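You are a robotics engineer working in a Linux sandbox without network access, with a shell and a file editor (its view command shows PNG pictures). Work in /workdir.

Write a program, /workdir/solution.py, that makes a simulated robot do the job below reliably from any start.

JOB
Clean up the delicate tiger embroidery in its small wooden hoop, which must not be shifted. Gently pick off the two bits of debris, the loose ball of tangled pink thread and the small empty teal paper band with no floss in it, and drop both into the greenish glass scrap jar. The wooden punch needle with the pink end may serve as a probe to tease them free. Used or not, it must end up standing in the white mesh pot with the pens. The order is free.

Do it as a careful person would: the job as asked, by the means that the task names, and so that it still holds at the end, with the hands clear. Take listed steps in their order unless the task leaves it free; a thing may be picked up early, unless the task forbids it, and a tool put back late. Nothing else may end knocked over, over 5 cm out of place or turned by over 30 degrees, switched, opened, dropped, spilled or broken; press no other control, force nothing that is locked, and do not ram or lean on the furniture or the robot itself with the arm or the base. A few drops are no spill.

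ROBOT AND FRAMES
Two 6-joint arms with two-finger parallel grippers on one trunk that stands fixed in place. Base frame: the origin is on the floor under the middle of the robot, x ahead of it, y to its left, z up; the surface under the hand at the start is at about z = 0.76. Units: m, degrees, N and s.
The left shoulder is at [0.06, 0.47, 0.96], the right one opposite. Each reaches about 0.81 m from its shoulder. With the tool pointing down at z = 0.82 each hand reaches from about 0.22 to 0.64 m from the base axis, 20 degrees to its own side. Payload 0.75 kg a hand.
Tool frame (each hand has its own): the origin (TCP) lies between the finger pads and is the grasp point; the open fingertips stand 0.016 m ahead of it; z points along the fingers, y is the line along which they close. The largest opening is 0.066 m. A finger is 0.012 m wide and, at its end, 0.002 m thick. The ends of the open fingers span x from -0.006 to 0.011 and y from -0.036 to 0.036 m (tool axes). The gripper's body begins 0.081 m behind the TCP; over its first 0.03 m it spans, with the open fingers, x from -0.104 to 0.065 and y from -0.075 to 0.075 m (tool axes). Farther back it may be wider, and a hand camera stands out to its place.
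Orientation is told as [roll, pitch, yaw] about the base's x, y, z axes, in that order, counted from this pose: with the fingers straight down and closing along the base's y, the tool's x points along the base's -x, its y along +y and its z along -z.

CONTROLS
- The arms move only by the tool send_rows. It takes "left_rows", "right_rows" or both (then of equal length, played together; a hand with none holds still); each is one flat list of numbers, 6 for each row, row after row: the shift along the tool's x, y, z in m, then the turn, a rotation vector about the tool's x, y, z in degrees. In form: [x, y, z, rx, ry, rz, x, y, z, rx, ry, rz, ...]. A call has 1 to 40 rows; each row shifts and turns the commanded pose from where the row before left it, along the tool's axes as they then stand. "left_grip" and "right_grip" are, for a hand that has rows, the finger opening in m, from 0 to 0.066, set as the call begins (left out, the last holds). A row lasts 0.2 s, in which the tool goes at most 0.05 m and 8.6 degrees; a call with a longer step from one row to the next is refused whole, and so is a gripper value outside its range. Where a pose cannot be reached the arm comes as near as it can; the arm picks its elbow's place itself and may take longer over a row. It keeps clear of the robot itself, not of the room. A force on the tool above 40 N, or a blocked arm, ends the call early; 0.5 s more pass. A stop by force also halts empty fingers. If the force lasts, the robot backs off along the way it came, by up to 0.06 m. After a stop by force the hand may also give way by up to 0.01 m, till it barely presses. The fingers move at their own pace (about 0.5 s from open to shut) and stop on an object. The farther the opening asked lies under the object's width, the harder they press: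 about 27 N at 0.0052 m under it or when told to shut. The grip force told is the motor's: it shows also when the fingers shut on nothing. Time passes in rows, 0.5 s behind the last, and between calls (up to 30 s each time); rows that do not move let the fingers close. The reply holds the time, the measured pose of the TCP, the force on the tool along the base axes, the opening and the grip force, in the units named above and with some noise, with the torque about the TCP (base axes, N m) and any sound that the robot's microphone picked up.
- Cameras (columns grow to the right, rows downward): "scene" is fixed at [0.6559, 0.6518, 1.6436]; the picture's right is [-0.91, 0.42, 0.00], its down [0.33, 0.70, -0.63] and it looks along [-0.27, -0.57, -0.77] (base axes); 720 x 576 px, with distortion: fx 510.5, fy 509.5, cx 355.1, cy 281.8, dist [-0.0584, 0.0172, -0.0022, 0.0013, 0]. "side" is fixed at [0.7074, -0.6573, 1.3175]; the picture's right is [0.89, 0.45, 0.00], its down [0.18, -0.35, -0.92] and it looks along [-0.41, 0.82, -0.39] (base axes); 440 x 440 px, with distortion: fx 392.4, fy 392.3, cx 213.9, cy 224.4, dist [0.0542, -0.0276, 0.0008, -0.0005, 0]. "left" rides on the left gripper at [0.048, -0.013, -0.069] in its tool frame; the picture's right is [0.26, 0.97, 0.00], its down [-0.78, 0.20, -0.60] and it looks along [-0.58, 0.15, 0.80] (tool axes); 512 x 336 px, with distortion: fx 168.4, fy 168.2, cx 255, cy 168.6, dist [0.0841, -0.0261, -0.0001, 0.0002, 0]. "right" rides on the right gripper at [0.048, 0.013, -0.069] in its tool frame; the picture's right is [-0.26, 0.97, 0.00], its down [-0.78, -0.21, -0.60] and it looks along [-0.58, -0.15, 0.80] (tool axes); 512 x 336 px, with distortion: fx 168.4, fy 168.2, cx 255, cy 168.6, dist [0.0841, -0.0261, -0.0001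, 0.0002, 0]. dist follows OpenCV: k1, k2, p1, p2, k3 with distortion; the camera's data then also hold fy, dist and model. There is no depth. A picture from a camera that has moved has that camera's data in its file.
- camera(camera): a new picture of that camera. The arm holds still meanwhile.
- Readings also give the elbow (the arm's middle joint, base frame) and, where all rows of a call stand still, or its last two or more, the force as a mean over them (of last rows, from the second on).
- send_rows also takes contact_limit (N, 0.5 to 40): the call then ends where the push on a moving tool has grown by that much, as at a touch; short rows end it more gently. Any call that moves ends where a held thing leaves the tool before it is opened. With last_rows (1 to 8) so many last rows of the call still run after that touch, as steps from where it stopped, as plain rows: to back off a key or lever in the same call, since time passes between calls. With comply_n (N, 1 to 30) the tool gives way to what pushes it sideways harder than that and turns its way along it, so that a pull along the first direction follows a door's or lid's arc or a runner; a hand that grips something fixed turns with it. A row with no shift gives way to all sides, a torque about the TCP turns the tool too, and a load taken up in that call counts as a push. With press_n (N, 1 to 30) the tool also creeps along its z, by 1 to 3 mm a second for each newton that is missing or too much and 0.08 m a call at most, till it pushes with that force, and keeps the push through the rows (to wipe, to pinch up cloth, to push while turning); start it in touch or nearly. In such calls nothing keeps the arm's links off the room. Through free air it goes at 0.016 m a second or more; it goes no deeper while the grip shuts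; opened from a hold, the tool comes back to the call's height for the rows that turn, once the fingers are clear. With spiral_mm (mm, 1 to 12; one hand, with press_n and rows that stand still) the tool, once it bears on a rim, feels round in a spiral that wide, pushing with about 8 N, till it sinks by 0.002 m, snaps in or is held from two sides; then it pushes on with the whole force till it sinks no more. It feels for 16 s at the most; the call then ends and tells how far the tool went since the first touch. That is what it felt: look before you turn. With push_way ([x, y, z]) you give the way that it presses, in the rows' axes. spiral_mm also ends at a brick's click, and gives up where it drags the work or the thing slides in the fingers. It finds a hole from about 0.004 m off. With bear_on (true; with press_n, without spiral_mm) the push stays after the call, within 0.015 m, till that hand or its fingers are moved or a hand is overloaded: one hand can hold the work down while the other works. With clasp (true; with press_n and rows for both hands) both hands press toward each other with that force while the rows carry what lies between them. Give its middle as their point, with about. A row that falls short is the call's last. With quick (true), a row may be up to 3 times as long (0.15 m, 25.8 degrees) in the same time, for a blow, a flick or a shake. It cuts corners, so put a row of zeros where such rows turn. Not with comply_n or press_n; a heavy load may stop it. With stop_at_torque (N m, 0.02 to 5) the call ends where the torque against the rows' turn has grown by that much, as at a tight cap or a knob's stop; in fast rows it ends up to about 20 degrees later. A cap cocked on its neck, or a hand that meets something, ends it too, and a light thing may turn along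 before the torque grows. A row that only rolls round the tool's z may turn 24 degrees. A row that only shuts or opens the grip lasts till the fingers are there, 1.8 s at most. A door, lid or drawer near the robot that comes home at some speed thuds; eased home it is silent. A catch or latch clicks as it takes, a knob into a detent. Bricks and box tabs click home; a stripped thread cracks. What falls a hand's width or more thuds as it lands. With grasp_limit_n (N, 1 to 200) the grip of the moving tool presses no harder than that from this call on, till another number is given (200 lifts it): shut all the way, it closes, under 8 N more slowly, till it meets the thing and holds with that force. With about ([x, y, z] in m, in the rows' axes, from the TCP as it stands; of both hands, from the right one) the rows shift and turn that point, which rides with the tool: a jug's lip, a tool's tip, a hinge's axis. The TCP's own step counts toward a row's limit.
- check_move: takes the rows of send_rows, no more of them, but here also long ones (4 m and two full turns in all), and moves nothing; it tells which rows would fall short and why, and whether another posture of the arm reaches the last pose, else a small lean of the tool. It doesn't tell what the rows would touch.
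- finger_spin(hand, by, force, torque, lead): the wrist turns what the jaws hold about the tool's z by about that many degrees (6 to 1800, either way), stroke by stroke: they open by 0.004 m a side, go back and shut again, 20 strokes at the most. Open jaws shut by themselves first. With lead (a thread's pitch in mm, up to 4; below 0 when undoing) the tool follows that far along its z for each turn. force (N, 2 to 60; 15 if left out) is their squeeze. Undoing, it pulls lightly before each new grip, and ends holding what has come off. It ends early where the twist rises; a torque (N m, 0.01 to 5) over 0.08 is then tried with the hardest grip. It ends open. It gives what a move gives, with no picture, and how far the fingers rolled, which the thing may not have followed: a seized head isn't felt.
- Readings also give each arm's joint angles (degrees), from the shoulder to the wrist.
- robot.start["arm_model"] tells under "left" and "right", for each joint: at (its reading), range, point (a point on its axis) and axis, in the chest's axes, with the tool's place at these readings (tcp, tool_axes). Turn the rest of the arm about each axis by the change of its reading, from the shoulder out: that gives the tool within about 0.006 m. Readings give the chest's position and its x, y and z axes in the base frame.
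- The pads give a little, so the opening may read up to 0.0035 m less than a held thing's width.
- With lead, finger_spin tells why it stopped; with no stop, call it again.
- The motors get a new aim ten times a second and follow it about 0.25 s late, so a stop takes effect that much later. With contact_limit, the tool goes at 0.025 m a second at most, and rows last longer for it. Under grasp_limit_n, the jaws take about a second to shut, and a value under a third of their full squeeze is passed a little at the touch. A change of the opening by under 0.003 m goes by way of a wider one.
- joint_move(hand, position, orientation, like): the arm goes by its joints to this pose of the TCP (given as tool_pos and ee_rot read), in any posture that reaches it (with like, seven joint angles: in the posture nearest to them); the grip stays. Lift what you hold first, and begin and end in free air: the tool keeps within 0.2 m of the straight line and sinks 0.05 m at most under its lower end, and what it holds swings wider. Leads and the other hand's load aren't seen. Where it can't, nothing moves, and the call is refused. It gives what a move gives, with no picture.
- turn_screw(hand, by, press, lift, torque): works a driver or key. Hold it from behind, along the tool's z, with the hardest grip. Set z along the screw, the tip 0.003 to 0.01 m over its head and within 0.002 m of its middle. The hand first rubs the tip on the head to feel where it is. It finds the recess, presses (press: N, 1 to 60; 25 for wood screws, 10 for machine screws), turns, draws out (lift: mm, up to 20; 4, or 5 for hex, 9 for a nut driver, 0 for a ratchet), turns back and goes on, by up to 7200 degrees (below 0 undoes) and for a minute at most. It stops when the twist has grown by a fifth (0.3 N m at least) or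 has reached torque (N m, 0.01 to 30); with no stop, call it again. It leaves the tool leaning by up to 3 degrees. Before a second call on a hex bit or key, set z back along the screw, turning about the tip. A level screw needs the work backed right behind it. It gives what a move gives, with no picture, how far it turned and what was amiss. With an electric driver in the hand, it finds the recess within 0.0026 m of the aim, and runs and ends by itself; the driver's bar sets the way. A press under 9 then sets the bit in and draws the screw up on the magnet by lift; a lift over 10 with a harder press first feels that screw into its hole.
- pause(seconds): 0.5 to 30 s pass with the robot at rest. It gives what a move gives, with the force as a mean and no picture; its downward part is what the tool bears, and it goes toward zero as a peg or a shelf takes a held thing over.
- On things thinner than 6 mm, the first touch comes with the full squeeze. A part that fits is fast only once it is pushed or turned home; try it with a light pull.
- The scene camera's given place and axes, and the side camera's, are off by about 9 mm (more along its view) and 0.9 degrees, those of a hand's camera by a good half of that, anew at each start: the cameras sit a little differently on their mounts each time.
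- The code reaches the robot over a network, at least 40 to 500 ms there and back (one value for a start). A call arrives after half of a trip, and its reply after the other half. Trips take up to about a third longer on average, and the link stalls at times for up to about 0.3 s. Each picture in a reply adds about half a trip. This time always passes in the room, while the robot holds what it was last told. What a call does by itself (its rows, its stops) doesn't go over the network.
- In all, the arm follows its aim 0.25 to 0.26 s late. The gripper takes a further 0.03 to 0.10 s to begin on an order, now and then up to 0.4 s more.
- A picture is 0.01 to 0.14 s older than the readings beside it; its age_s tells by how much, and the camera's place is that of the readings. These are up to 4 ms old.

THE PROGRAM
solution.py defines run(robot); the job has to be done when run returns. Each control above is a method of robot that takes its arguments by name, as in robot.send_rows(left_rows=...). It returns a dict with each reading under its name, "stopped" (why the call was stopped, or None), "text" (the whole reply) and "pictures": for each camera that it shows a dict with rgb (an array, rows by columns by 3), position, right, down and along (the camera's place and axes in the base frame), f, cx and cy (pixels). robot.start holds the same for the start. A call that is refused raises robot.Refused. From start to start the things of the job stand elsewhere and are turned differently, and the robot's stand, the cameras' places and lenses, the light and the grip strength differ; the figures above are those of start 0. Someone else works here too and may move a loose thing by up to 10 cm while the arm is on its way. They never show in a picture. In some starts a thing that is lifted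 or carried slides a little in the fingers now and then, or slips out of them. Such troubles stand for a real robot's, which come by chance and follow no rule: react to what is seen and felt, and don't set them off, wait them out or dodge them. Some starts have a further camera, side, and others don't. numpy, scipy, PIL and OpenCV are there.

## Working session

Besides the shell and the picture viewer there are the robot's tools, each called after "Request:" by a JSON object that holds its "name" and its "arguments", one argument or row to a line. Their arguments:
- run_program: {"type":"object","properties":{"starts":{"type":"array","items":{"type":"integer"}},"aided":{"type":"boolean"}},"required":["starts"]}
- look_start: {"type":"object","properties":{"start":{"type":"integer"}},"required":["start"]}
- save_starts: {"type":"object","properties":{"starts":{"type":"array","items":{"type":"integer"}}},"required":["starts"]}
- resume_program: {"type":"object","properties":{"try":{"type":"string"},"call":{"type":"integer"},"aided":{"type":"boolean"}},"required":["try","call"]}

Start 0 reads:
time: 0.0
left_tool_pos: [0.2686, 0.232, 1.1685]
left_ee_rot: [0.4, 0.3, 0.0]
left_ft_force: [1.3, 0.3, -0.3]
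left_moment: [-0.02, 0.01, -0.01]
left_grip_width: 0.066
left_finger_force: 0.1
left_joint angles: [48.8, -4.3, 0.0, 73.9, 0.0, 110.9, 48.7]
left_elbow: [0.0853, 0.4419, 1.2649]
right_tool_pos: [0.2862, -0.0454, 1.043]
right_ee_rot: [-0.7, 0.4, 0.1]
right_ft_force: [0.7, -0.3, 0.6]
right_moment: [-0.03, -0.02, 0.01]
right_grip_width: 0.0662
right_finger_force: 0.1
right_joint angles: [61.9, 26.4, 0.0, 55.9, 0.0, 98.5, 61.8]
right_elbow: [0.1492, -0.3058, 1.2009]
chest position: [-0.0, 0.0002, 0.9601]
chest axes: [[1.0, 0.0, 0.0], [0.0, 1.0, 0.0], [0.0, 0.0, 1.0]]
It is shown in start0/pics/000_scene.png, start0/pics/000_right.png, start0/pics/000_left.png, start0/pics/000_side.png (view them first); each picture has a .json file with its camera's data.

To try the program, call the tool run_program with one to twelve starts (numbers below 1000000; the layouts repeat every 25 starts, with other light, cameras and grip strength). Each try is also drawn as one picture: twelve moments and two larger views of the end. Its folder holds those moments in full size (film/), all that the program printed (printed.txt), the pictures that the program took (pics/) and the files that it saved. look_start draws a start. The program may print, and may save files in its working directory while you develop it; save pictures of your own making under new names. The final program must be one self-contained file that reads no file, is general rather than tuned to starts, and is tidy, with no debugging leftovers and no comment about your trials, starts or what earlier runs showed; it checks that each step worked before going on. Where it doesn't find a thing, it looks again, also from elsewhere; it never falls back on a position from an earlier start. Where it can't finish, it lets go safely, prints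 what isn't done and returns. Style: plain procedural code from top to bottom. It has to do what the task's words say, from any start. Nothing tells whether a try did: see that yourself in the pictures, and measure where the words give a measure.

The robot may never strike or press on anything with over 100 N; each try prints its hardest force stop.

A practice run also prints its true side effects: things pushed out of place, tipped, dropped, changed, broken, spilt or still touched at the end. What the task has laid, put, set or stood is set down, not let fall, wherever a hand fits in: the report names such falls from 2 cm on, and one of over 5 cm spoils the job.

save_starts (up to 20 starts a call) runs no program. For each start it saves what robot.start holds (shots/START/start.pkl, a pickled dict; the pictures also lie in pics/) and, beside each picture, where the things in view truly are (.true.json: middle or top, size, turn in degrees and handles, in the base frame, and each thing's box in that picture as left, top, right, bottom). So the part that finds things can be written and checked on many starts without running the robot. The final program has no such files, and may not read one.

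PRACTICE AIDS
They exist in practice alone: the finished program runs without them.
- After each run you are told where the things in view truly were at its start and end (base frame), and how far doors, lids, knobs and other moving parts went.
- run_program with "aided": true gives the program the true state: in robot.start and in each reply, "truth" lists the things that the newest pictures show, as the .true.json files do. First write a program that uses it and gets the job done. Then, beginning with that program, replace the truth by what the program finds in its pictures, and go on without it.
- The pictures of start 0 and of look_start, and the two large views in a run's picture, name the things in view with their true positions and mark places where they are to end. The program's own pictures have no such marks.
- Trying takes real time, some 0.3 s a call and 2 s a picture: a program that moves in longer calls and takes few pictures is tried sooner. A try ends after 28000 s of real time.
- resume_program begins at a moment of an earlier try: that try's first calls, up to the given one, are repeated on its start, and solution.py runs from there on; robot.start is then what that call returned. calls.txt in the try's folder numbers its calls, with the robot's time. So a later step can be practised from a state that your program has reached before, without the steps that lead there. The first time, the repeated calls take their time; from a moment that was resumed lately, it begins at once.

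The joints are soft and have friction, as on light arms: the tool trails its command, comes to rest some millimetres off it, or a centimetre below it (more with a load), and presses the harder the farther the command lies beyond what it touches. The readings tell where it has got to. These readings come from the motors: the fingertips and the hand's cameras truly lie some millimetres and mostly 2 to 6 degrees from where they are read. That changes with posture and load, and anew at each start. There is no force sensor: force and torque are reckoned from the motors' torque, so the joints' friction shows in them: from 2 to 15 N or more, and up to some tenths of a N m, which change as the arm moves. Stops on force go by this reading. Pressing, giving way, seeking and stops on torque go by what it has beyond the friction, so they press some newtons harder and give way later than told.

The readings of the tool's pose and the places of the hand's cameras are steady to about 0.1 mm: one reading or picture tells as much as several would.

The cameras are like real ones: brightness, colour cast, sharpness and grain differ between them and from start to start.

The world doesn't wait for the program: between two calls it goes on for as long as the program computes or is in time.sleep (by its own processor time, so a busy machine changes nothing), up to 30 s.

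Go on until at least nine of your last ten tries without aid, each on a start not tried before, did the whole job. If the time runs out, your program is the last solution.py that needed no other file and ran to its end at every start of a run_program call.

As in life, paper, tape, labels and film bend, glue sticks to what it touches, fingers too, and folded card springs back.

```bash
cd /workdir; ls -laR . | head -50; cat start0/pics/*.json; nproc; python3 -c "import cv2,scipy,numpy;print(cv2.__version__,scipy.__version__,numpy.__version__)"
```

```text
.:
total 16
drwxr-xr-x  4 agent agent 4096 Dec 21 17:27 .
drwxr-xr-x 22 root  root  4096 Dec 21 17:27 ..
drwxr-xr-x  2 agent agent 4096 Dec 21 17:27 pics
drwxr-xr-x  3 agent agent 4096 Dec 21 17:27 start0

./pics:
total 8
drwxr-xr-x 2 agent agent 4096 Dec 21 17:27 .
drwxr-xr-x 4 agent agent 4096 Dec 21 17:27 ..

./start0:
total 12
drwxr-xr-x 3 agent agent 4096 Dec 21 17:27 .
drwxr-xr-x 4 agent agent 4096 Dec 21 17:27 ..
drwxr-xr-x 2 agent agent 4096 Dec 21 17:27 pics

./start0/pics:
total 1312
drwxr-xr-x 2 agent agent   4096 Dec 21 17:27 .
drwxr-xr-x 3 agent agent   4096 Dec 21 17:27 ..
-rw-r--r-- 1 agent agent    276 Jan  1  1970 000_left.json
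-rw-r--r-- 1 agent agent 227237 Jan  1  1970 000_left.png
-rw-r--r-- 1 agent agent    277 Jan  1  1970 000_right.json
-rw-r--r-- 1 agent agent 225776 Jan  1  1970 000_right.png
-rw-r--r-- 1 agent agent    276 Jan  1  1970 000_scene.json
-rw-r--r-- 1 agent agent 585863 Jan  1  1970 000_scene.png
-rw-r--r-- 1 agent agent    275 Jan  1  1970 000_side.json
-rw-r--r-- 1 agent agent 268794 Jan  1  1970 000_side.png
{"position": [0.221, 0.2182, 1.2375], "right": [-0.2568, 0.9665, 0.0088], "down": [0.7791, 0.2016, 0.5936], "along": [0.5718, 0.1593, -0.8048], "f": 168.4, "cx": 255.0, "cy": 168.6, "fy": 168.2, "dist": [0.0841, -0.0261, -0.0001, 0.0002, 0], "model": "radial", "age_s": 0.038}{"position": [0.2384, -0.0329, 1.1124], "right": [0.2532, 0.9673, -0.0139], "down": [0.7811, -0.196, 0.593], "along": [0.5708, -0.161, -0.8051], "f": 168.4, "cx": 255.0, "cy": 168.6, "fy": 168.2, "dist": [0.0841, -0.0261, -0.0001, 0.0002, 0], "model": "radial", "age_s": 0.013}{"position": [0.6559, 0.6518, 1.6436], "right": [-0.9069, 0.4214, 0.0], "down": [0.3262, 0.7019, -0.6332], "along": [-0.2668, -0.5742, -0.774], "f": 510.5, "cx": 355.1, "cy": 281.8, "fy": 509.5, "dist": [-0.0584, 0.0172, -0.0022, 0.0013, 0], "model": "radial", "age_s": 0.079}{"position": [0.7074, -0.6573, 1.3175], "right": [0.893, 0.4501, 0.0], "down": [0.176, -0.3492, -0.9204], "along": [-0.4142, 0.8219, -0.3911], "f": 392.4, "cx": 213.9, "cy": 224.4, "fy": 392.3, "dist": [0.0542, -0.0276, 0.0008, -0.0005, 0], "model": "radial", "age_s": 0.075}2
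4.12.0 1.16.1 2.3.5
```

View /workdir/start0/pics/000_scene.png

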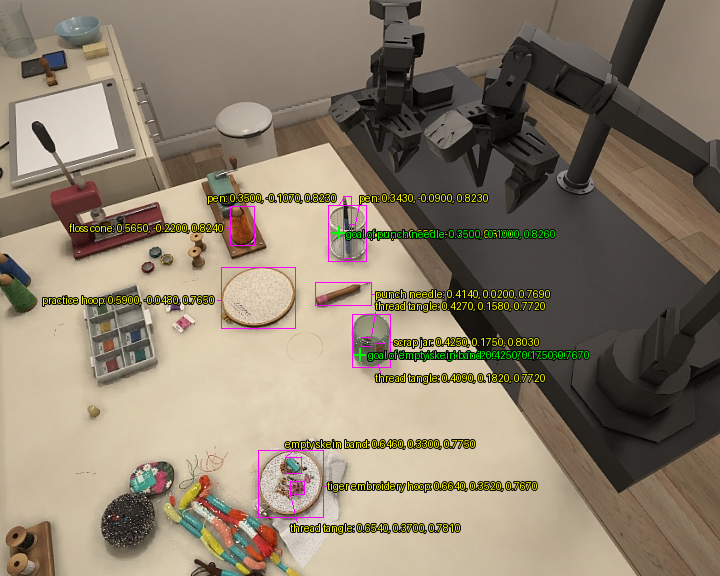

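View /workdir/start0/pics/000_right.png

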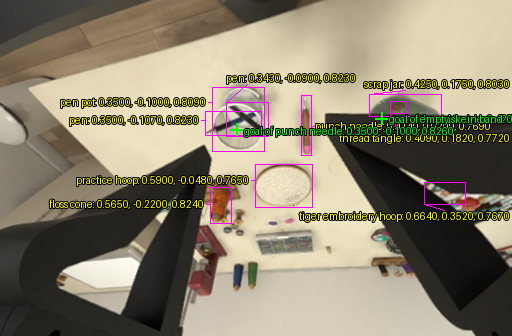

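View /workdir/start0/pics/000_left.png

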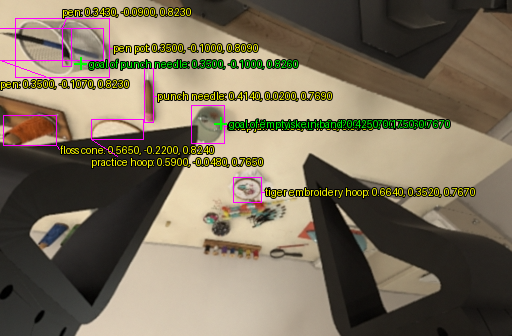

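View /workdir/start0/pics/000_side.png

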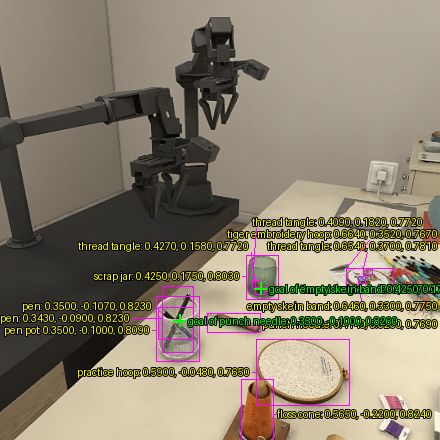

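Request:
{"name": "save_starts", "arguments": {
  "starts": [0,1,2,3,4,5,6,7,8,9,10,11,12,13,14,15,16,17,18,19]
}}

```text
shots/0: start.pkl, pics/000_scene.true.json, pics/000_right.true.json, pics/000_left.true.json, pics/000_side.true.json
shots/1: start.pkl, pics/000_scene.true.json, pics/000_right.true.json, pics/000_left.true.json, pics/000_side.true.json
shots/2: start.pkl, pics/000_scene.true.json, pics/000_right.true.json, pics/000_left.true.json, pics/000_side.true.json
shots/3: start.pkl, pics/000_scene.true.json, pics/000_right.true.json, pics/000_left.true.json, pics/000_side.true.json
shots/4: start.pkl, pics/000_scene.true.json, pics/000_right.true.json, pics/000_left.true.json, pics/000_side.true.json
shots/5: start.pkl, pics/000_scene.true.json, pics/000_right.true.json, pics/000_left.true.json, pics/000_side.true.json
shots/6: start.pkl, pics/000_scene.true.json, pics/000_right.true.json, pics/000_left.true.json, pics/000_side.true.json
shots/7: start.pkl, pics/000_scene.true.json, pics/000_right.true.json, pics/000_left.true.json, pics/000_side.true.json
shots/8: start.pkl, pics/000_scene.true.json, pics/000_right.true.json, pics/000_left.true.json, pics/000_side.true.json
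shots/9: start.pkl, pics/000_scene.true.json, pics/000_right.true.json, pics/000_left.true.json, pics/000_side.true.json
shots/10: start.pkl, pics/000_scene.true.json, pics/000_right.true.json, pics/000_left.true.json, pics/000_side.true.json
shots/11: start.pkl, pics/000_scene.true.json, pics/000_right.true.json, pics/000_left.true.json, pics/000_side.true.json
shots/12: start.pkl, pics/000_scene.true.json, pics/000_right.true.json, pics/000_left.true.json, pics/000_side.true.json
shots/13: start.pkl, pics/000_scene.true.json, pics/000_right.true.json, pics/000_left.true.json, pics/000_side.true.json
shots/14: start.pkl, pics/000_scene.true.json, pics/000_right.true.json, pics/000_left.true.json, pics/000_side.true.json
shots/15: start.pkl, pics/000_scene.true.json, pics/000_right.true.json, pics/000_left.true.json, pics/000_side.true.json
shots/16: start.pkl, pics/000_scene.true.json, pics/000_right.true.json, pics/000_left.true.json, pics/000_side.true.json
shots/17: start.pkl, pics/000_scene.true.json, pics/000_right.true.json, pics/000_left.true.json, pics/000_side.true.json
shots/18: start.pkl, pics/000_scene.true.json, pics/000_right.true.json, pics/000_left.true.json, pics/000_side.true.json
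shots/19: start.pkl, pics/000_scene.true.json, pics/000_right.true.json, pics/000_left.true.json, pics/000_side.true.json
```

```bash
cd /workdir; ls shots/0 shots/0/pics; cat shots/0/pics/000_scene.true.json; python3 -c "
import pickle
d=pickle.load(open('shots/0/start.pkl','rb'))
for k,v in d.items():
    if k=='pictures':
        for c,p in v.items(): print(c,{a:(b if a!='rgb' else b.shape) for a,b in p.items()})
    else: print(k,':',v)
"
```

```text
shots/0:
pics
start.pkl

shots/0/pics:
000_left.json
000_left.png
000_left.true.json
000_right.json
000_right.png
000_right.true.json
000_scene.json
000_scene.png
000_scene.true.json
000_side.json
000_side.png
000_side.true.json
{"time_s": 0.0, "things": [{"name": "thread tangle", "centre": [0.654, 0.37, 0.781], "size": [0.026, 0.026, 0.017], "yaw": 67.0, "tilt": 170, "foot_top_z": [0.77, 0.793], "box": [290, 481, 304, 494]}, {"name": "scrap jar", "centre": [0.425, 0.175, 0.803], "size": [0.074, 0.072, 0.086], "yaw": 156.0, "tilt": 0, "foot_top_z": [0.76, 0.846], "box": [352, 314, 390, 367]}, {"name": "empty skein band", "centre": [0.646, 0.33, 0.775], "size": [0.029, 0.02, 0.006], "yaw": -90.0, "tilt": 0, "foot_top_z": [0.771, 0.778], "box": [285, 457, 301, 473]}, {"name": "punch needle", "centre": [0.414, 0.02, 0.769], "size": [0.019, 0.019, 0.128], "yaw": -90.0, "tilt": 89, "foot_top_z": [0.757, 0.78], "handles": [[0.425, 0.02, 0.769]], "box": [315, 282, 371, 305]}, {"name": "pen pot", "centre": [0.35, -0.1, 0.809], "size": [0.08, 0.08, 0.098], "yaw": -90.0, "tilt": 0, "foot_top_z": [0.76, 0.858], "box": [328, 205, 366, 261]}, {"name": "tiger embroidery hoop", "centre": [0.664, 0.352, 0.767], "size": [0.108, 0.116, 0.013], "yaw": -90.0, "tilt": 0, "foot_top_z": [0.76, 0.773], "box": [258, 450, 323, 517]}, {"name": "pen",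 "centre": [0.343, -0.09, 0.823], "size": [0.142, 0.012, 0.01], "yaw": 71.0, "tilt": 111, "foot_top_z": [0.76, 0.886], "box": [349, 224, 355, 238]}, {"name": "pen", "centre": [0.35, -0.107, 0.823], "size": [0.142, 0.012, 0.01], "yaw": -109.0, "tilt": 123, "foot_top_z": [0.761, 0.885], "box": [343, 196, 351, 258]}, {"name": "thread tangle", "centre": [0.427, 0.158, 0.772], "size": [0.026, 0.026, 0.017], "yaw": 156.0, "tilt": 0, "foot_top_z": [0.764, 0.781], "box": [361, 337, 371, 346]}, {"name": "thread tangle", "centre": [0.409, 0.182, 0.772], "size": [0.026, 0.026, 0.017], "yaw": 156.0, "tilt": 0, "foot_top_z": [0.764, 0.781], "box": [375, 343, 385, 354]}, {"name": "floss cone", "centre": [0.565, -0.22, 0.824], "size": [0.048, 0.047, 0.096], "yaw": -90.0, "tilt": 0, "foot_top_z": [0.776, 0.872], "box": [230, 206, 254, 245]}, {"name": "practice hoop", "centre": [0.59, -0.048, 0.765], "size": [0.158, 0.169, 0.011], "yaw": -70.0, "tilt": 0, "foot_top_z": [0.76, 0.771], "box": [221, 267, 295, 328]}]}stopped : None
text : time: 0.0
left_tool_pos: [0.2686, 0.232, 1.1685]
left_ee_rot: [0.4, 0.3, 0.0]
left_ft_force: [1.3, 0.3, -0.3]
left_moment: [-0.02, 0.01, -0.01]
left_grip_width: 0.066
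left_finger_force: 0.1
left_joint angles: [48.8, -4.3, 0.0, 73.9, 0.0, 110.9, 48.7]
left_elbow: [0.0853, 0.4419, 1.2649]
right_tool_pos: [0.2862, -0.0454, 1.043]
right_ee_rot: [-0.7, 0.4, 0.1]
right_ft_force: [0.7, -0.3, 0.6]
right_moment: [-0.03, -0.02, 0.01]
right_grip_width: 0.0662
right_finger_force: 0.1
right_joint angles: [61.9, 26.4, 0.0, 55.9, 0.0, 98.5, 61.8]
right_elbow: [0.1492, -0.3058, 1.2009]
chest position: [-0.0, 0.0002, 0.9601]
chest axes: [[1.0, 0.0, 0.0], [0.0, 1.0, 0.0], [0.0, 0.0, 1.0]]
time : 0.0
left_tool_pos : [0.2686, 0.232, 1.1685]
left_ee_rot : [0.4, 0.3, 0.0]
left_ft_force : [1.3, 0.3, -0.3]
left_moment : [-0.02, 0.01, -0.01]
left_grip_width : 0.066
left_finger_force : 0.1
left_joint angles : [48.8, -4.3, 0.0, 73.9, 0.0, 110.9, 48.7]
left_elbow : [0.0853, 0.4419, 1.2649]
right_tool_pos : [0.2862, -0.0454, 1.043]
right_ee_rot : [-0.7, 0.4, 0.1]
right_ft_force : [0.7, -0.3, 0.6]
right_moment : [-0.03, -0.02, 0.01]
right_grip_width : 0.0662
right_finger_force : 0.1
right_joint angles : [61.9, 26.4, 0.0, 55.9, 0.0, 98.5, 61.8]
right_elbow : [0.1492, -0.3058, 1.2009]
chest position : [-0.0, 0.0002, 0.9601]
chest axes : [[1.0, 0.0, 0.0], [0.0, 1.0, 0.0], [0.0, 0.0, 1.0]]
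scene {'position': array([0.6559, 0.6518, 1.6436]), 'right': array([-0.9069,  0.4214,  0.    ]), 'down': array([ 0.3262,  0.7019, -0.6332]), 'along': array([-0.2668, -0.5742, -0.774 ]), 'f': 510.5, 'cx': 355.1, 'cy': 281.8, 'fy': 509.5, 'dist': array([-0.0584,  0.0172, -0.0022,  0.0013,  0.    ]), 'model': 'radial', 'age_s': 0.079, 'rgb': (576, 720, 3)}
right {'position': array([ 0.2384, -0.0329,  1.1124]), 'right': array([ 0.2532,  0.9673, -0.0139]), 'down': array([ 0.7811, -0.196 ,  0.593 ]), 'along': array([ 0.5708, -0.161 , -0.8051]), 'f': 168.4, 'cx': 255.0, 'cy': 168.6, 'fy': 168.2, 'dist': array([ 0.0841, -0.0261, -0.0001,  0.0002,  0.    ]), 'model': 'radial', 'age_s': 0.013, 'rgb': (336, 512, 3)}
left {'position': array([0.221 , 0.2182, 1.2375]), 'right': array([-0.2568,  0.9665,  0.0088]), 'down': array([0.7791, 0.2016, 0.5936]), 'along': array([ 0.5718,  0.1593, -0.8048]), 'f': 168.4, 'cx': 255.0, 'cy': 168.6, 'fy': 168.2, 'dist': array([ 0.0841, -0.0261, -0.0001,  0.0002,  0.    ]), 'model': 'radial', 'age_s': 0.038, 'rgb': (336, 512, 3)}
side {'position': array([ 0.7074, -0.6573,  1.3175]), 'right': array([0.893 , 0.4501, 0.    ]), 'down': array([ 0.176 , -0.3492, -0.9204]), 'along': array([-0.4142,  0.8219, -0.3911]), 'f': 392.4, 'cx': 213.9, 'cy': 224.4, 'fy': 392.3, 'dist': array([ 0.0542, -0.0276,  0.0008, -0.0005,  0.    ]), 'model': 'radial', 'age_s': 0.075, 'rgb': (440, 440, 3)}
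arm_model : {'left': {'at': [48.81, -4.28, 0.0, 73.87, -0.03, 110.92, 48.71], 'range': [[-175.0, 175.0], [-104.0, 70.0], [0.0, 0.0], [2.0, 178.0], [-175.0, 175.0], [-105.0, 126.0], [-175.0, 175.0]], 'point': [[0.06, 0.47, -0.048], [0.06, 0.47, 0.0], [0.06, 0.47, 0.0], [0.0844, 0.4421, 0.3036], [0.2078, 0.3011, 0.3733], [0.2695, 0.2305, 0.4082], [0.269, 0.2313, 0.3034]], 'axis': [[0.0, 0.0, -1.0], [0.7526, 0.6585, 0.0], [0.0, 0.0, 0.0], [0.7526, 0.6585, 0.0], [-0.6172, 0.7054, -0.3486], [0.7524, 0.6587, 0.0005], [0.0055, -0.0072, 1.0]], 'slides': [False, False, False, False, False, False, False], 'tcp': [0.2685, 0.232, 0.2084], 'tool_axes': [[-1.0, 0.0008, 0.0047], [0.0008, 1.0, 0.0072], [-0.0047, 0.0072, -1.0]]}, 'right': {'at': [61.92, 26.37, 0.0, 55.92, 0.04, 98.55, 61.83], 'range': [[-175.0, 175.0], [-104.0, 70.0], [0.0, 0.0], [2.0, 178.0], [-175.0, 175.0], [-105.0, 126.0], [-175.0, 175.0]], 'point': [[0.06, -0.47, -0.0481], [0.06, -0.47, 0.0], [0.06, -0.47, 0.0], [0.1478, -0.3054, 0.2423], [0.2411, -0.1305, 0.2692], [0.2877, -0.0431, 0.2826], [0.287, -0.0444, 0.1778]], 'axis': [[0.0, 0.0, 1.0], [-0.8823, 0.4706, 0.0], [0.0, 0.0, 0.0], [-0.8823, 0.4706, 0.0], [0.4664, 0.8744, 0.1342], [-0.8824, 0.4706, 0.0006], [-0.0074, -0.0126, -0.9999]], 'slides': [False, False, False, False, False, False, False], 'tcp': [0.2863, -0.0456, 0.0829], 'tool_axes': [[-1.0, -0.0009, 0.0067], [-0.001, 0.9999, -0.0126], [-0.0066, -0.0126, -0.9999]]}}
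```

View /workdir/shots/0/pics/000_scene.png

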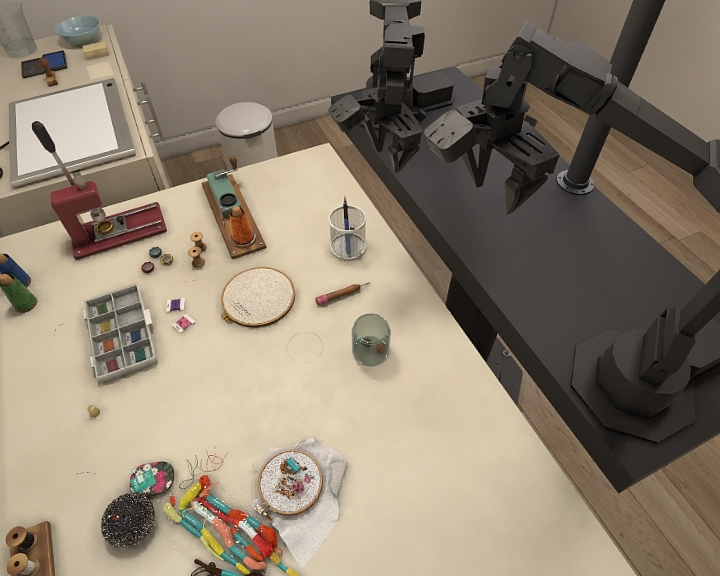

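Request:
{"name": "save_starts", "arguments": {
  "starts": [20,21,22,23,24,25,26,27,28,29,30,31,32,33,34,35,36,37,38,39]
}}

```text
shots/20: start.pkl, pics/000_scene.true.json, pics/000_right.true.json, pics/000_left.true.json, pics/000_side.true.json
shots/21: start.pkl, pics/000_scene.true.json, pics/000_right.true.json, pics/000_left.true.json, pics/000_side.true.json
shots/22: start.pkl, pics/000_scene.true.json, pics/000_right.true.json, pics/000_left.true.json, pics/000_side.true.json
shots/23: start.pkl, pics/000_scene.true.json, pics/000_right.true.json, pics/000_left.true.json, pics/000_side.true.json
shots/24: start.pkl, pics/000_scene.true.json, pics/000_right.true.json, pics/000_left.true.json, pics/000_side.true.json
shots/25: start.pkl, pics/000_scene.true.json, pics/000_right.true.json, pics/000_left.true.json, pics/000_side.true.json
shots/26: start.pkl, pics/000_scene.true.json, pics/000_right.true.json, pics/000_left.true.json, pics/000_side.true.json
shots/27: start.pkl, pics/000_scene.true.json, pics/000_right.true.json, pics/000_left.true.json, pics/000_side.true.json
shots/28: start.pkl, pics/000_scene.true.json, pics/000_right.true.json, pics/000_left.true.json, pics/000_side.true.json
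shots/29: start.pkl, pics/000_scene.true.json, pics/000_right.true.json, pics/000_left.true.json, pics/000_side.true.json
shots/30: start.pkl, pics/000_scene.true.json, pics/000_right.true.json, pics/000_left.true.json, pics/000_side.true.json
shots/31: start.pkl, pics/000_scene.true.json, pics/000_right.true.json, pics/000_left.true.json, pics/000_side.true.json
shots/32: start.pkl, pics/000_scene.true.json, pics/000_right.true.json, pics/000_left.true.json, pics/000_side.true.json
shots/33: start.pkl, pics/000_scene.true.json, pics/000_right.true.json, pics/000_left.true.json, pics/000_side.true.json
shots/34: start.pkl, pics/000_scene.true.json, pics/000_right.true.json, pics/000_left.true.json, pics/000_side.true.json
shots/35: start.pkl, pics/000_scene.true.json, pics/000_right.true.json, pics/000_left.true.json, pics/000_side.true.json
shots/36: start.pkl, pics/000_scene.true.json, pics/000_right.true.json, pics/000_left.true.json, pics/000_side.true.json
shots/37: start.pkl, pics/000_scene.true.json, pics/000_right.true.json, pics/000_left.true.json, pics/000_side.true.json
shots/38: start.pkl, pics/000_scene.true.json, pics/000_right.true.json, pics/000_left.true.json, pics/000_side.true.json
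shots/39: start.pkl, pics/000_scene.true.json, pics/000_right.true.json, pics/000_left.true.json, pics/000_side.true.json
```

```bash
cd /workdir; mkdir -p dev out; cat > dev/ov.py <<'E'
import pickle,json,numpy as np,cv2,glob
for s in range(0,27):
    d=pickle.load(open(f'shots/{s}/start.pkl','rb'))
    th=json.load(open(f'shots/{s}/pics/000_scene.true.json'))['things']
    print(s,list(d['pictures']),d['left_tool_pos'],d['right_tool_pos'],np.round(d['pictures']['scene']['position'],2),d['chest position'])
    for t in sorted(th,key=lambda t:t['name']):
        if t['name'] in('floss cone',):continue
        if t['name']=='thread tangle' and t['centre'][2]<0.776: continue
        if t['name']=='pen':continue
        print('    ',t['name'][:12],t['centre'],t['yaw'],t['tilt'],t.get('handles',''),end=';')
    print()
ims=[cv2.imread(f'shots/{s}/pics/000_scene.png') for s in range(1,13)]
for k in range(2):
  cv2.imwrite(f'out/ov{k}.png',np.vstack([np.hstack(ims[k*6+i*3:k*6+i*3+3]) for i in range(2)]))
E
python3 dev/ov.py
```

```text
0 ['scene', 'right', 'left', 'side'] [0.2686, 0.232, 1.1685] [0.2862, -0.0454, 1.043] [0.66 0.65 1.64] [-0.0, 0.0002, 0.9601]
     empty skein  [0.646, 0.33, 0.775] -90.0 0 ;     pen pot [0.35, -0.1, 0.809] -90.0 0 ;     practice hoo [0.59, -0.048, 0.765] -70.0 0 ;     punch needle [0.414, 0.02, 0.769] -90.0 89 [[0.425, 0.02, 0.769]];     scrap jar [0.425, 0.175, 0.803] 156.0 0 ;     thread tangl [0.654, 0.37, 0.781] 67.0 170 ;     tiger embroi [0.664, 0.352, 0.767] -90.0 0 ;
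1 ['scene', 'right', 'left', 'side'] [0.2321, 0.786, 1.1045] [0.2857, -0.0507, 1.0723] [0.99 0.52 1.76] [0.0, -0.0001, 0.9601]
     empty skein  [0.646, 0.329, 0.775] -90.0 0 ;     pen pot [0.35, -0.1, 0.809] -90.0 0 ;     practice hoo [0.59, -0.048, 0.765] -70.0 0 ;     punch needle [0.414, 0.02, 0.769] -90.0 89 [[0.425, 0.02, 0.769]];     scrap jar [0.275, 0.168, 0.803] 87.0 0 ;     thread tangl [0.654, 0.37, 0.781] 67.0 170 ;     tiger embroi [0.664, 0.351, 0.767] -90.0 0 ;
2 ['scene', 'right', 'left', 'side'] [0.3351, 0.3189, 1.0659] [0.287, -0.042, 1.0425] [ 0.9  -0.12  1.69] [-0.0001, -0.0001, 0.96]
     empty skein  [0.646, 0.33, 0.775] -90.0 0 ;Traceback (most recent call last):
  File "/workdir/dev/ov.py", line 10, in <module>
    print('    ',t['name'][:12],t['centre'],t['yaw'],t['tilt'],t.get('handles',''),end=';')
                                            ~^^^^^^^
KeyError: 'yaw'
```

```bash
cd /workdir; cat > dev/ov.py <<'E'
import pickle,json,numpy as np,cv2,glob
for s in range(0,27):
    d=pickle.load(open(f'shots/{s}/start.pkl','rb'))
    th={}
    for c in d['pictures']:
        for t in json.load(open(f'shots/{s}/pics/000_{c}.true.json'))['things']:
            if t['name']=='thread tangle' and t['centre'][2]<0.776: continue
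            if 'yaw' in t or t['name'] not in th: th[t['name']]=t
    print(s,len(d['pictures']),np.round(d['left_tool_pos'],2),np.round(d['right_tool_pos'],2),np.round(d['pictures']['scene']['position'],2),end=' ')
    for n in ['tiger embroidery hoop','empty skein band','thread tangle','scrap jar','pen pot','punch needle']:
        t=th.get(n,{})
        print(n[:3],t.get('centre'),t.get('yaw'),end='; ')
    print()
ims=[cv2.imread(f'shots/{s}/pics/000_scene.png') for s in range(1,13)]
for k in range(2):
  cv2.imwrite(f'out/ov{k}.png',np.vstack([np.hstack(ims[k*6+i*3:k*6+i*3+3]) for i in range(2)]))
E
python3 dev/ov.py
```

```text
0 4 [0.27 0.23 1.17] [ 0.29 -0.05  1.04] [0.66 0.65 1.64] tig [0.664, 0.352, 0.767] -90.0; emp [0.646, 0.33, 0.775] -90.0; thr [0.654, 0.37, 0.781] 67.0; scr [0.425, 0.175, 0.803] 156.0; pen [0.35, -0.1, 0.809] -90.0; pun [0.414, 0.02, 0.769] -90.0; 
1 4 [0.23 0.79 1.1 ] [ 0.29 -0.05  1.07] [0.99 0.52 1.76] tig [0.664, 0.351, 0.767] -90.0; emp [0.646, 0.329, 0.775] -90.0; thr [0.654, 0.37, 0.781] 67.0; scr [0.275, 0.168, 0.803] 87.0; pen [0.35, -0.1, 0.809] -90.0; pun [0.414, 0.02, 0.769] -90.0; 
2 4 [0.34 0.32 1.07] [ 0.29 -0.04  1.04] [ 0.9  -0.12  1.69] tig [0.664, 0.352, 0.767] -90.0; emp [0.646, 0.33, 0.775] -90.0; thr [0.654, 0.37, 0.781] 67.0; scr [0.427, 0.143, 0.803] -27.0; pen [0.35, -0.1, 0.809] -90.0; pun [0.414, 0.02, 0.769] -90.0; 
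3 4 [0.38 0.29 1.05] [ 0.29 -0.    1.04] [0.98 0.37 1.62] tig [0.664, 0.352, 0.767] -90.0; emp [0.646, 0.33, 0.775] -90.0; thr [0.654, 0.37, 0.781] 67.0; scr [0.367, 0.117, 0.803] -32.0; pen [0.35, -0.1, 0.809] -90.0; pun [0.414, 0.02, 0.769] -90.0; 
4 4 [0.32 0.32 1.15] [0.29 0.   1.04] [ 0.62 -0.57  1.52] tig [0.664, 0.351, 0.767] -90.0; emp [0.646, 0.329, 0.775] -90.0; thr [0.654, 0.37, 0.781] 67.0; scr [0.434, 0.245, 0.803] 135.0; pen [0.35, -0.1, 0.809] -90.0; pun [0.414, 0.02, 0.769] -90.0; 
5 4 [0.33 0.29 1.13] [ 0.29 -0.03  1.04] [0.81 0.56 1.64] tig [0.664, 0.351, 0.767] -90.0; emp [0.646, 0.329, 0.775] -90.0; thr [0.654, 0.37, 0.781] 67.0; scr [0.376, 0.181, 0.803] -179.0; pen [0.35, -0.1, 0.809] -90.0; pun [0.414, 0.02, 0.769] -90.0; 
6 4 [0.42 0.38 1.08] [ 0.29 -0.01  1.04] [ 0.93 -0.4   1.95] tig [0.664, 0.351, 0.767] -90.0; emp [0.646, 0.329, 0.775] -90.0; thr [0.654, 0.37, 0.781] 67.0; scr [0.306, 0.171, 0.803] 68.0; pen [0.35, -0.1, 0.809] -90.0; pun [0.414, 0.02, 0.769] -90.0; 
7 4 [0.36 0.36 1.13] [ 0.29 -0.03  1.04] [ 0.83 -0.54  1.44] tig [0.664, 0.351, 0.767] -90.0; emp [0.646, 0.329, 0.775] -90.0; thr [0.654, 0.37, 0.781] 67.0; scr [0.423, 0.27, 0.803] -100.0; pen [0.35, -0.1, 0.809] -90.0; pun [0.414, 0.02, 0.769] -90.0; 
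8 4 [0.32 0.27 1.1 ] [ 0.29 -0.04  1.04] [ 0.54 -0.41  1.69] tig [0.664, 0.352, 0.767] -90.0; emp [0.646, 0.33, 0.775] -90.0; thr [0.654, 0.37, 0.781] 67.0; scr [0.518, 0.201, 0.803] 165.0; pen [0.35, -0.1, 0.809] -90.0; pun [0.414, 0.02, 0.769] -90.0; 
9 4 [0.39 0.35 1.07] [ 0.28 -0.05  1.04] [1.   0.6  1.44] tig [0.664, 0.351, 0.767] -90.0; emp [0.646, 0.329, 0.775] -90.0; thr [0.654, 0.37, 0.781] 67.0; scr [0.394, 0.164, 0.803] 82.0; pen [0.35, -0.1, 0.809] -90.0; pun [0.414, 0.02, 0.769] -90.0; 
10 4 [0.44 0.41 1.07] [ 0.29 -0.01  1.04] [1.02 0.53 1.49] tig [0.664, 0.352, 0.767] -90.0; emp [0.646, 0.33, 0.775] -90.0; thr [0.654, 0.37, 0.781] 67.0; scr [0.468, 0.221, 0.803] 10.0; pen [0.35, -0.1, 0.809] -90.0; pun [0.414, 0.02, 0.769] -90.0; 
11 4 [0.34 0.36 1.11] [ 0.29 -0.01  1.04] [ 0.89 -0.5   1.43] tig [0.664, 0.351, 0.767] -90.0; emp [0.646, 0.329, 0.775] -90.0; thr [0.654, 0.37, 0.781] 67.0; scr [0.509, 0.219, 0.803] -125.0; pen [0.35, -0.1, 0.809] -90.0; pun [0.414, 0.02, 0.769] -90.0; 
12 4 [0.4  0.39 1.1 ] [ 0.29 -0.02  1.04] [ 0.87 -0.46  1.47] tig [0.664, 0.352, 0.767] -90.0; emp [0.646, 0.33, 0.775] -90.0; thr [0.654, 0.37, 0.781] 67.0; scr [0.336, 0.198, 0.803] -56.0; pen [0.35, -0.1, 0.809] -90.0; pun [0.414, 0.02, 0.769] -90.0; 
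13 4 [0.29 0.21 1.12] [ 0.29 -0.    1.04] [ 0.9  -0.22  1.6 ] tig [0.664, 0.352, 0.767] -90.0; emp [0.646, 0.33, 0.775] -90.0; thr [0.654, 0.37, 0.781] 67.0; scr [0.293, 0.147, 0.803] -151.0; pen [0.35, -0.1, 0.809] -90.0; pun [0.414, 0.02, 0.769] -90.0; 
14 4 [0.36 0.35 1.09] [ 0.29 -0.03  1.04] [0.91 0.55 1.57] tig [0.664, 0.351, 0.767] -90.0; emp [0.646, 0.329, 0.775] -90.0; thr [0.654, 0.37, 0.781] 67.0; scr [0.487, 0.158, 0.803] -29.0; pen [0.35, -0.1, 0.809] -90.0; pun [0.414, 0.02, 0.769] -90.0; 
15 4 [0.38 0.39 1.08] [ 0.29 -0.    1.04] [ 0.79 -0.44  1.58] tig [0.664, 0.352, 0.767] -90.0; emp [0.646, 0.33, 0.775] -90.0; thr [0.654, 0.37, 0.781] 67.0; scr [0.428, 0.284, 0.803] -120.0; pen [0.35, -0.1, 0.809] -90.0; pun [0.414, 0.02, 0.769] -90.0; 
16 4 [0.28 0.31 1.16] [ 0.29 -0.04  1.04] [ 0.35 -0.48  1.64] tig [0.664, 0.352, 0.767] -90.0; emp [0.646, 0.33, 0.775] -90.0; thr [0.654, 0.37, 0.781] 67.0; scr [0.441, 0.267, 0.803] 20.0; pen [0.35, -0.1, 0.809] -90.0; pun [0.414, 0.02, 0.769] -90.0; 
17 4 [0.35 0.23 1.08] [ 0.29 -0.03  1.04] [ 0.45 -0.53  1.63] tig [0.664, 0.302, 0.767] -90.0; emp [0.646, 0.28, 0.775] -90.0; thr [0.654, 0.32, 0.781] 67.0; scr [0.381, 0.154, 0.803] -118.0; pen [0.35, -0.15, 0.809] -90.0; pun [0.414, -0.03, 0.769] -90.0; 
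18 4 [0.28 0.21 1.14] [ 0.29 -0.04  1.08] [ 0.97 -0.3   1.54] tig [0.664, 0.351, 0.767] -90.0; emp [0.646, 0.329, 0.775] -90.0; thr [0.654, 0.37, 0.781] 67.0; scr [0.344, 0.211, 0.803] -110.0; pen [0.35, -0.1, 0.809] -90.0; pun [0.414, 0.02, 0.769] -90.0; 
19 4 [0.29 0.3  1.16] [ 0.29 -0.01  1.04] [0.49 0.62 1.69] tig [0.664, 0.352, 0.767] -90.0; emp [0.646, 0.33, 0.775] -90.0; thr [0.654, 0.37, 0.781] 67.0; scr [0.262, 0.146, 0.803] 8.0; pen [0.35, -0.1, 0.809] -90.0; pun [0.414, 0.02, 0.769] -90.0; 
20 4 [0.24 0.78 1.1 ] [ 0.29 -0.01  1.04] [0.34 1.29 1.91] tig [0.664, 0.351, 0.767] -90.0; emp [0.646, 0.329, 0.775] -90.0; thr [0.654, 0.37, 0.781] 67.0; scr [0.275, 0.107, 0.803] -156.0; pen [0.35, -0.1, 0.809] -90.0; pun [0.414, 0.02, 0.769] -90.0; 
21 4 [0.26 0.77 1.03] [ 0.29 -0.04  1.04] [0.47 0.97 1.76] tig [0.664, 0.302, 0.767] -90.0; emp [0.646, 0.28, 0.775] -90.0; thr [0.654, 0.32, 0.781] 67.0; scr [0.396, 0.175, 0.803] -12.0; pen [0.35, -0.15, 0.809] -90.0; pun [0.414, -0.03, 0.769] -90.0; 
22 4 [0.4  0.34 1.09] [ 0.29 -0.01  1.04] [ 0.33 -0.58  1.53] tig [0.664, 0.351, 0.767] -90.0; emp [0.646, 0.329, 0.775] -90.0; thr [0.654, 0.37, 0.781] 67.0; scr [0.498, 0.15, 0.803] 82.0; pen [0.35, -0.1, 0.809] -90.0; pun [0.414, 0.02, 0.769] -90.0; 
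23 4 [0.31 0.28 1.15] [ 0.29 -0.03  1.04] [ 0.77 -0.36  1.65] tig [0.664, 0.352, 0.767] -90.0; emp [0.646, 0.33, 0.775] -90.0; thr [0.654, 0.37, 0.781] 67.0; scr [0.348, 0.254, 0.803] 145.0; pen [0.35, -0.1, 0.809] -90.0; pun [0.414, 0.02, 0.769] -90.0; 
24 4 [0.3  0.29 1.17] [ 0.29 -0.02  1.04] [0.97 0.2  1.67] tig [0.664, 0.352, 0.767] -90.0; emp [0.646, 0.33, 0.775] -90.0; thr [0.654, 0.37, 0.781] 67.0; scr [0.395, 0.153, 0.803] -51.0; pen [0.35, -0.1, 0.809] -90.0; pun [0.414, 0.02, 0.769] -90.0; 
25 4 [0.34 0.32 1.14] [ 0.29 -0.05  1.04] [ 0.58 -0.41  1.68] tig [0.664, 0.352, 0.767] -90.0; emp [0.646, 0.33, 0.775] -90.0; thr [0.654, 0.37, 0.781] 67.0; scr [0.425, 0.175, 0.803] 156.0; pen [0.35, -0.1, 0.809] -90.0; pun [0.414, 0.02, 0.769] -90.0; 
26 4 [0.38 0.33 1.08] [ 0.29 -0.01  1.04] [1.   0.15 1.6 ] tig [0.664, 0.351, 0.767] -90.0; emp [0.646, 0.329, 0.775] -90.0; thr [0.654, 0.37, 0.781] 67.0; scr [0.275, 0.168, 0.803] 87.0; pen [0.35, -0.1, 0.809] -90.0; pun [0.414, 0.02, 0.769] -90.0; 
```

View /workdir/out/ov0.png

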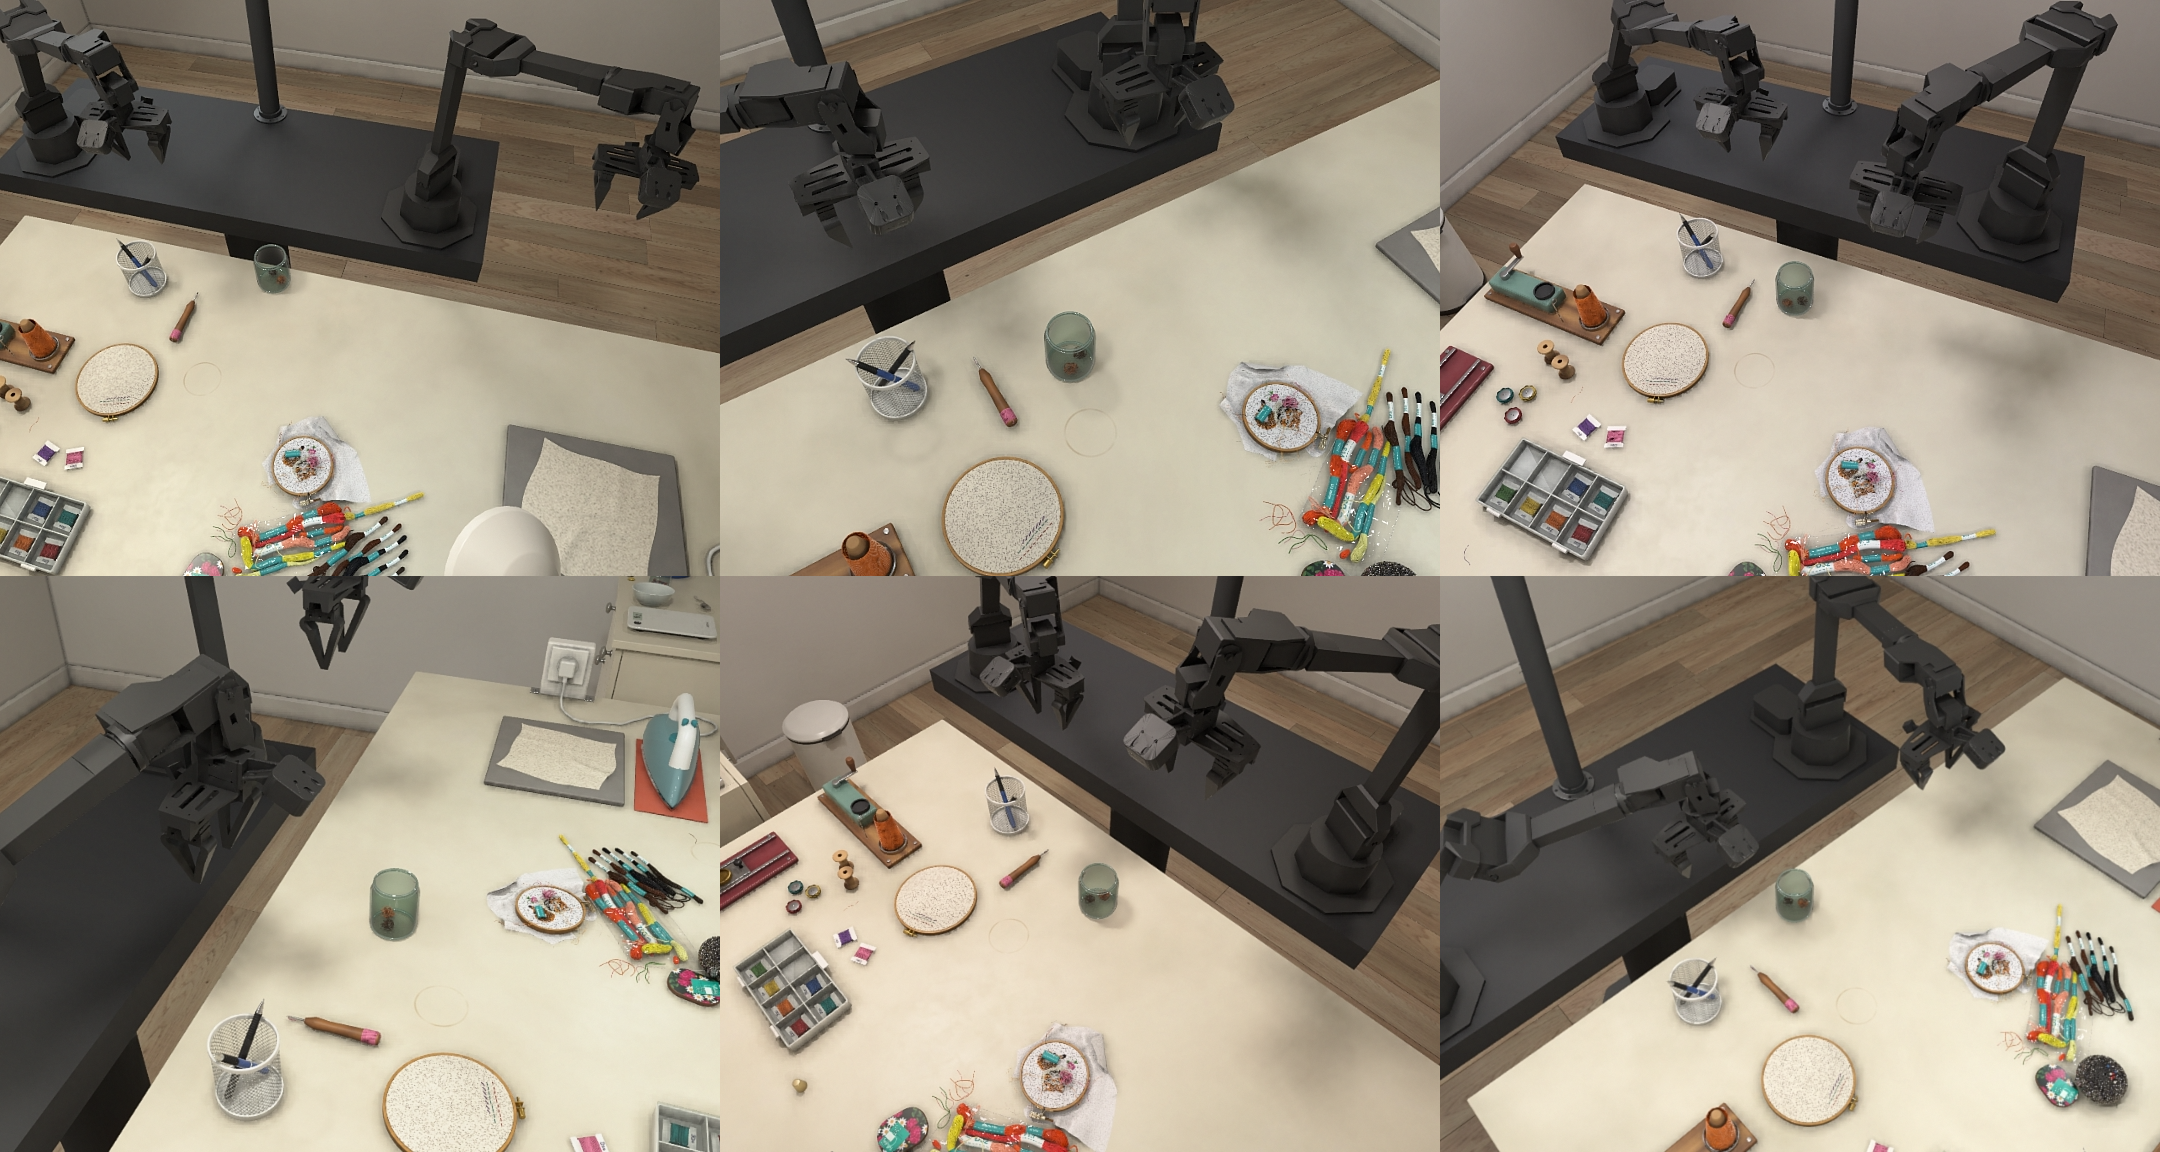

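```bash
cd /workdir; cat > dev/crop.py <<'E'
import json,cv2,numpy as np
rows=[]
for name,half in [('tiger embroidery hoop',60),('pen pot',60),('punch needle',60),('scrap jar',60)]:
    r=[]
    for s in (2,4,9,11):
        im=cv2.imread(f'shots/{s}/pics/000_scene.png')
        t=[t for t in json.load(open(f'shots/{s}/pics/000_scene.true.json'))['things'] if t['name']==name][0]
        b=t['box'];c=((b[0]+b[2])/2,(b[1]+b[3])/2)
        r.append(cv2.resize(cv2.getRectSubPix(im,(2*half,2*half),c),(330,330),interpolation=cv2.INTER_CUBIC))
    rows.append(np.hstack(r))
cv2.imwrite('out/crop.png',np.vstack(rows))
import collections
sz=collections.defaultdict(set)
for s in range(40):
    for t in json.load(open(f'shots/{s}/pics/000_scene.true.json'))['things']:
        sz[t['name']].add(tuple(t.get('size',()))+tuple(t.get('foot_top_z',())))
for k,v in sz.items(): print(k,v)
E
python3 dev/crop.py; cat > solution.py <<'E'
import numpy as np, pickle, time
from scipy.spatial.transform import Rotation as Rot
R0=np.diag([-1.,1,-1])
def rot(e): return Rot.from_euler('xyz',e,degrees=True).as_matrix()@R0
def run(robot):
    log=[]
    st=robot.start
    print([a for a in dir(robot) if not a.startswith('_')])
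    cmd={h:[np.array(st[h+'_tool_pos']),rot(st[h+'_ee_rot'])] for h in('left','right')}
    def go(h,p,e,grip=None,step=0.03):
        p=np.array(p,float);R=rot(e);p0,Ra=cmd[h]
        rv=Rot.from_matrix(Ra.T@R).as_rotvec(degrees=True)
        n=int(max(1,np.ceil(np.linalg.norm(p-p0)/step),np.ceil(np.linalg.norm(rv)/6)))
        rows=[];Rc=Ra.copy()
        for i in range(n):
            rows+=list(Rc.T@(p-p0)/n)+list(rv/n); Rc=Rc@Rot.from_rotvec(rv/n,degrees=True).as_matrix()
        kw={h+'_rows':[float(x) for x in rows]}
        if grip is not None: kw[h+'_grip']=grip
        r=robot.send_rows(**kw); cmd[h]=[p,R]
        print(h,p,e,'->',r[h+'_tool_pos'],r[h+'_ee_rot'],r[h+'_ft_force'],r[h+'_joint angles'],r['stopped'],r['time'],list(r.get('pictures',{})))
        return r
    def snap(h,tag):
        r=robot.camera(camera=h); log.append((tag,r)); print('   cam',r.get(h+'_tool_pos'),r['time']); return r
    r=go('left',[0.55,0.35,0.98],[0,-10,0]); print(r['text']); r=snap('left','a'); print(r['text']); print(r.keys()); print(r.get('truth'))
    go('left',[0.60,0.35,0.90],[0,-15,0]); snap('left','b')
    go('left',[0.64,0.35,0.85],[0,-15,0]); snap('left','c')
    go('left',[0.645,0.35,0.82],[0,-15,0]); snap('left','d')
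    go('left',[0.645,0.35,0.82],[0,-15,0],0.03); snap('left','e')
    go('left',[0.645,0.35,0.82],[0,-15,0],0.0); snap('left','f'); snap('scene','f')
    go('left',[0.60,0.35,0.95],[0,-15,0],0.066); snap('left','g')
    go('right',[0.33,-0.1,1.0],[0,0,0]); snap('right','h')
    go('right',[0.33,-0.1,0.95],[0,15,0]); snap('right','i')
    go('right',[0.40,-0.0,0.95],[10,0,0]); snap('right','j')
    go('right',[0.43,0.02,0.85],[20,0,0]); snap('right','k')
    go('right',[0.40,-0.0,0.98],[10,0,0])
    pickle.dump(log,open('log.pkl','wb'))
E
```

```text
thread tangle {(0.026, 0.026, 0.017, 0.77, 0.793), (0.026, 0.026, 0.017, 0.764, 0.781)}
scrap jar {(0.074, 0.072, 0.086, 0.76, 0.846)}
empty skein band {(0.029, 0.02, 0.006, 0.771, 0.778)}
punch needle {(0.019, 0.019, 0.128, 0.757, 0.78)}
pen pot {(0.08, 0.08, 0.098, 0.76, 0.858)}
tiger embroidery hoop {(0.108, 0.116, 0.013, 0.76, 0.773)}
pen {(0.142, 0.012, 0.01, 0.76, 0.886), (0.142, 0.012, 0.01, 0.761, 0.885)}
floss cone {(0.048, 0.047, 0.096, 0.776, 0.872)}
practice hoop {(0.158, 0.169, 0.011, 0.76, 0.771)}
linen cloth {()}
parked thread {()}
hoop thumb screw {()}
butter floss skein {(0.126, 0.075, 0.012, 0.76, 0.772)}
```

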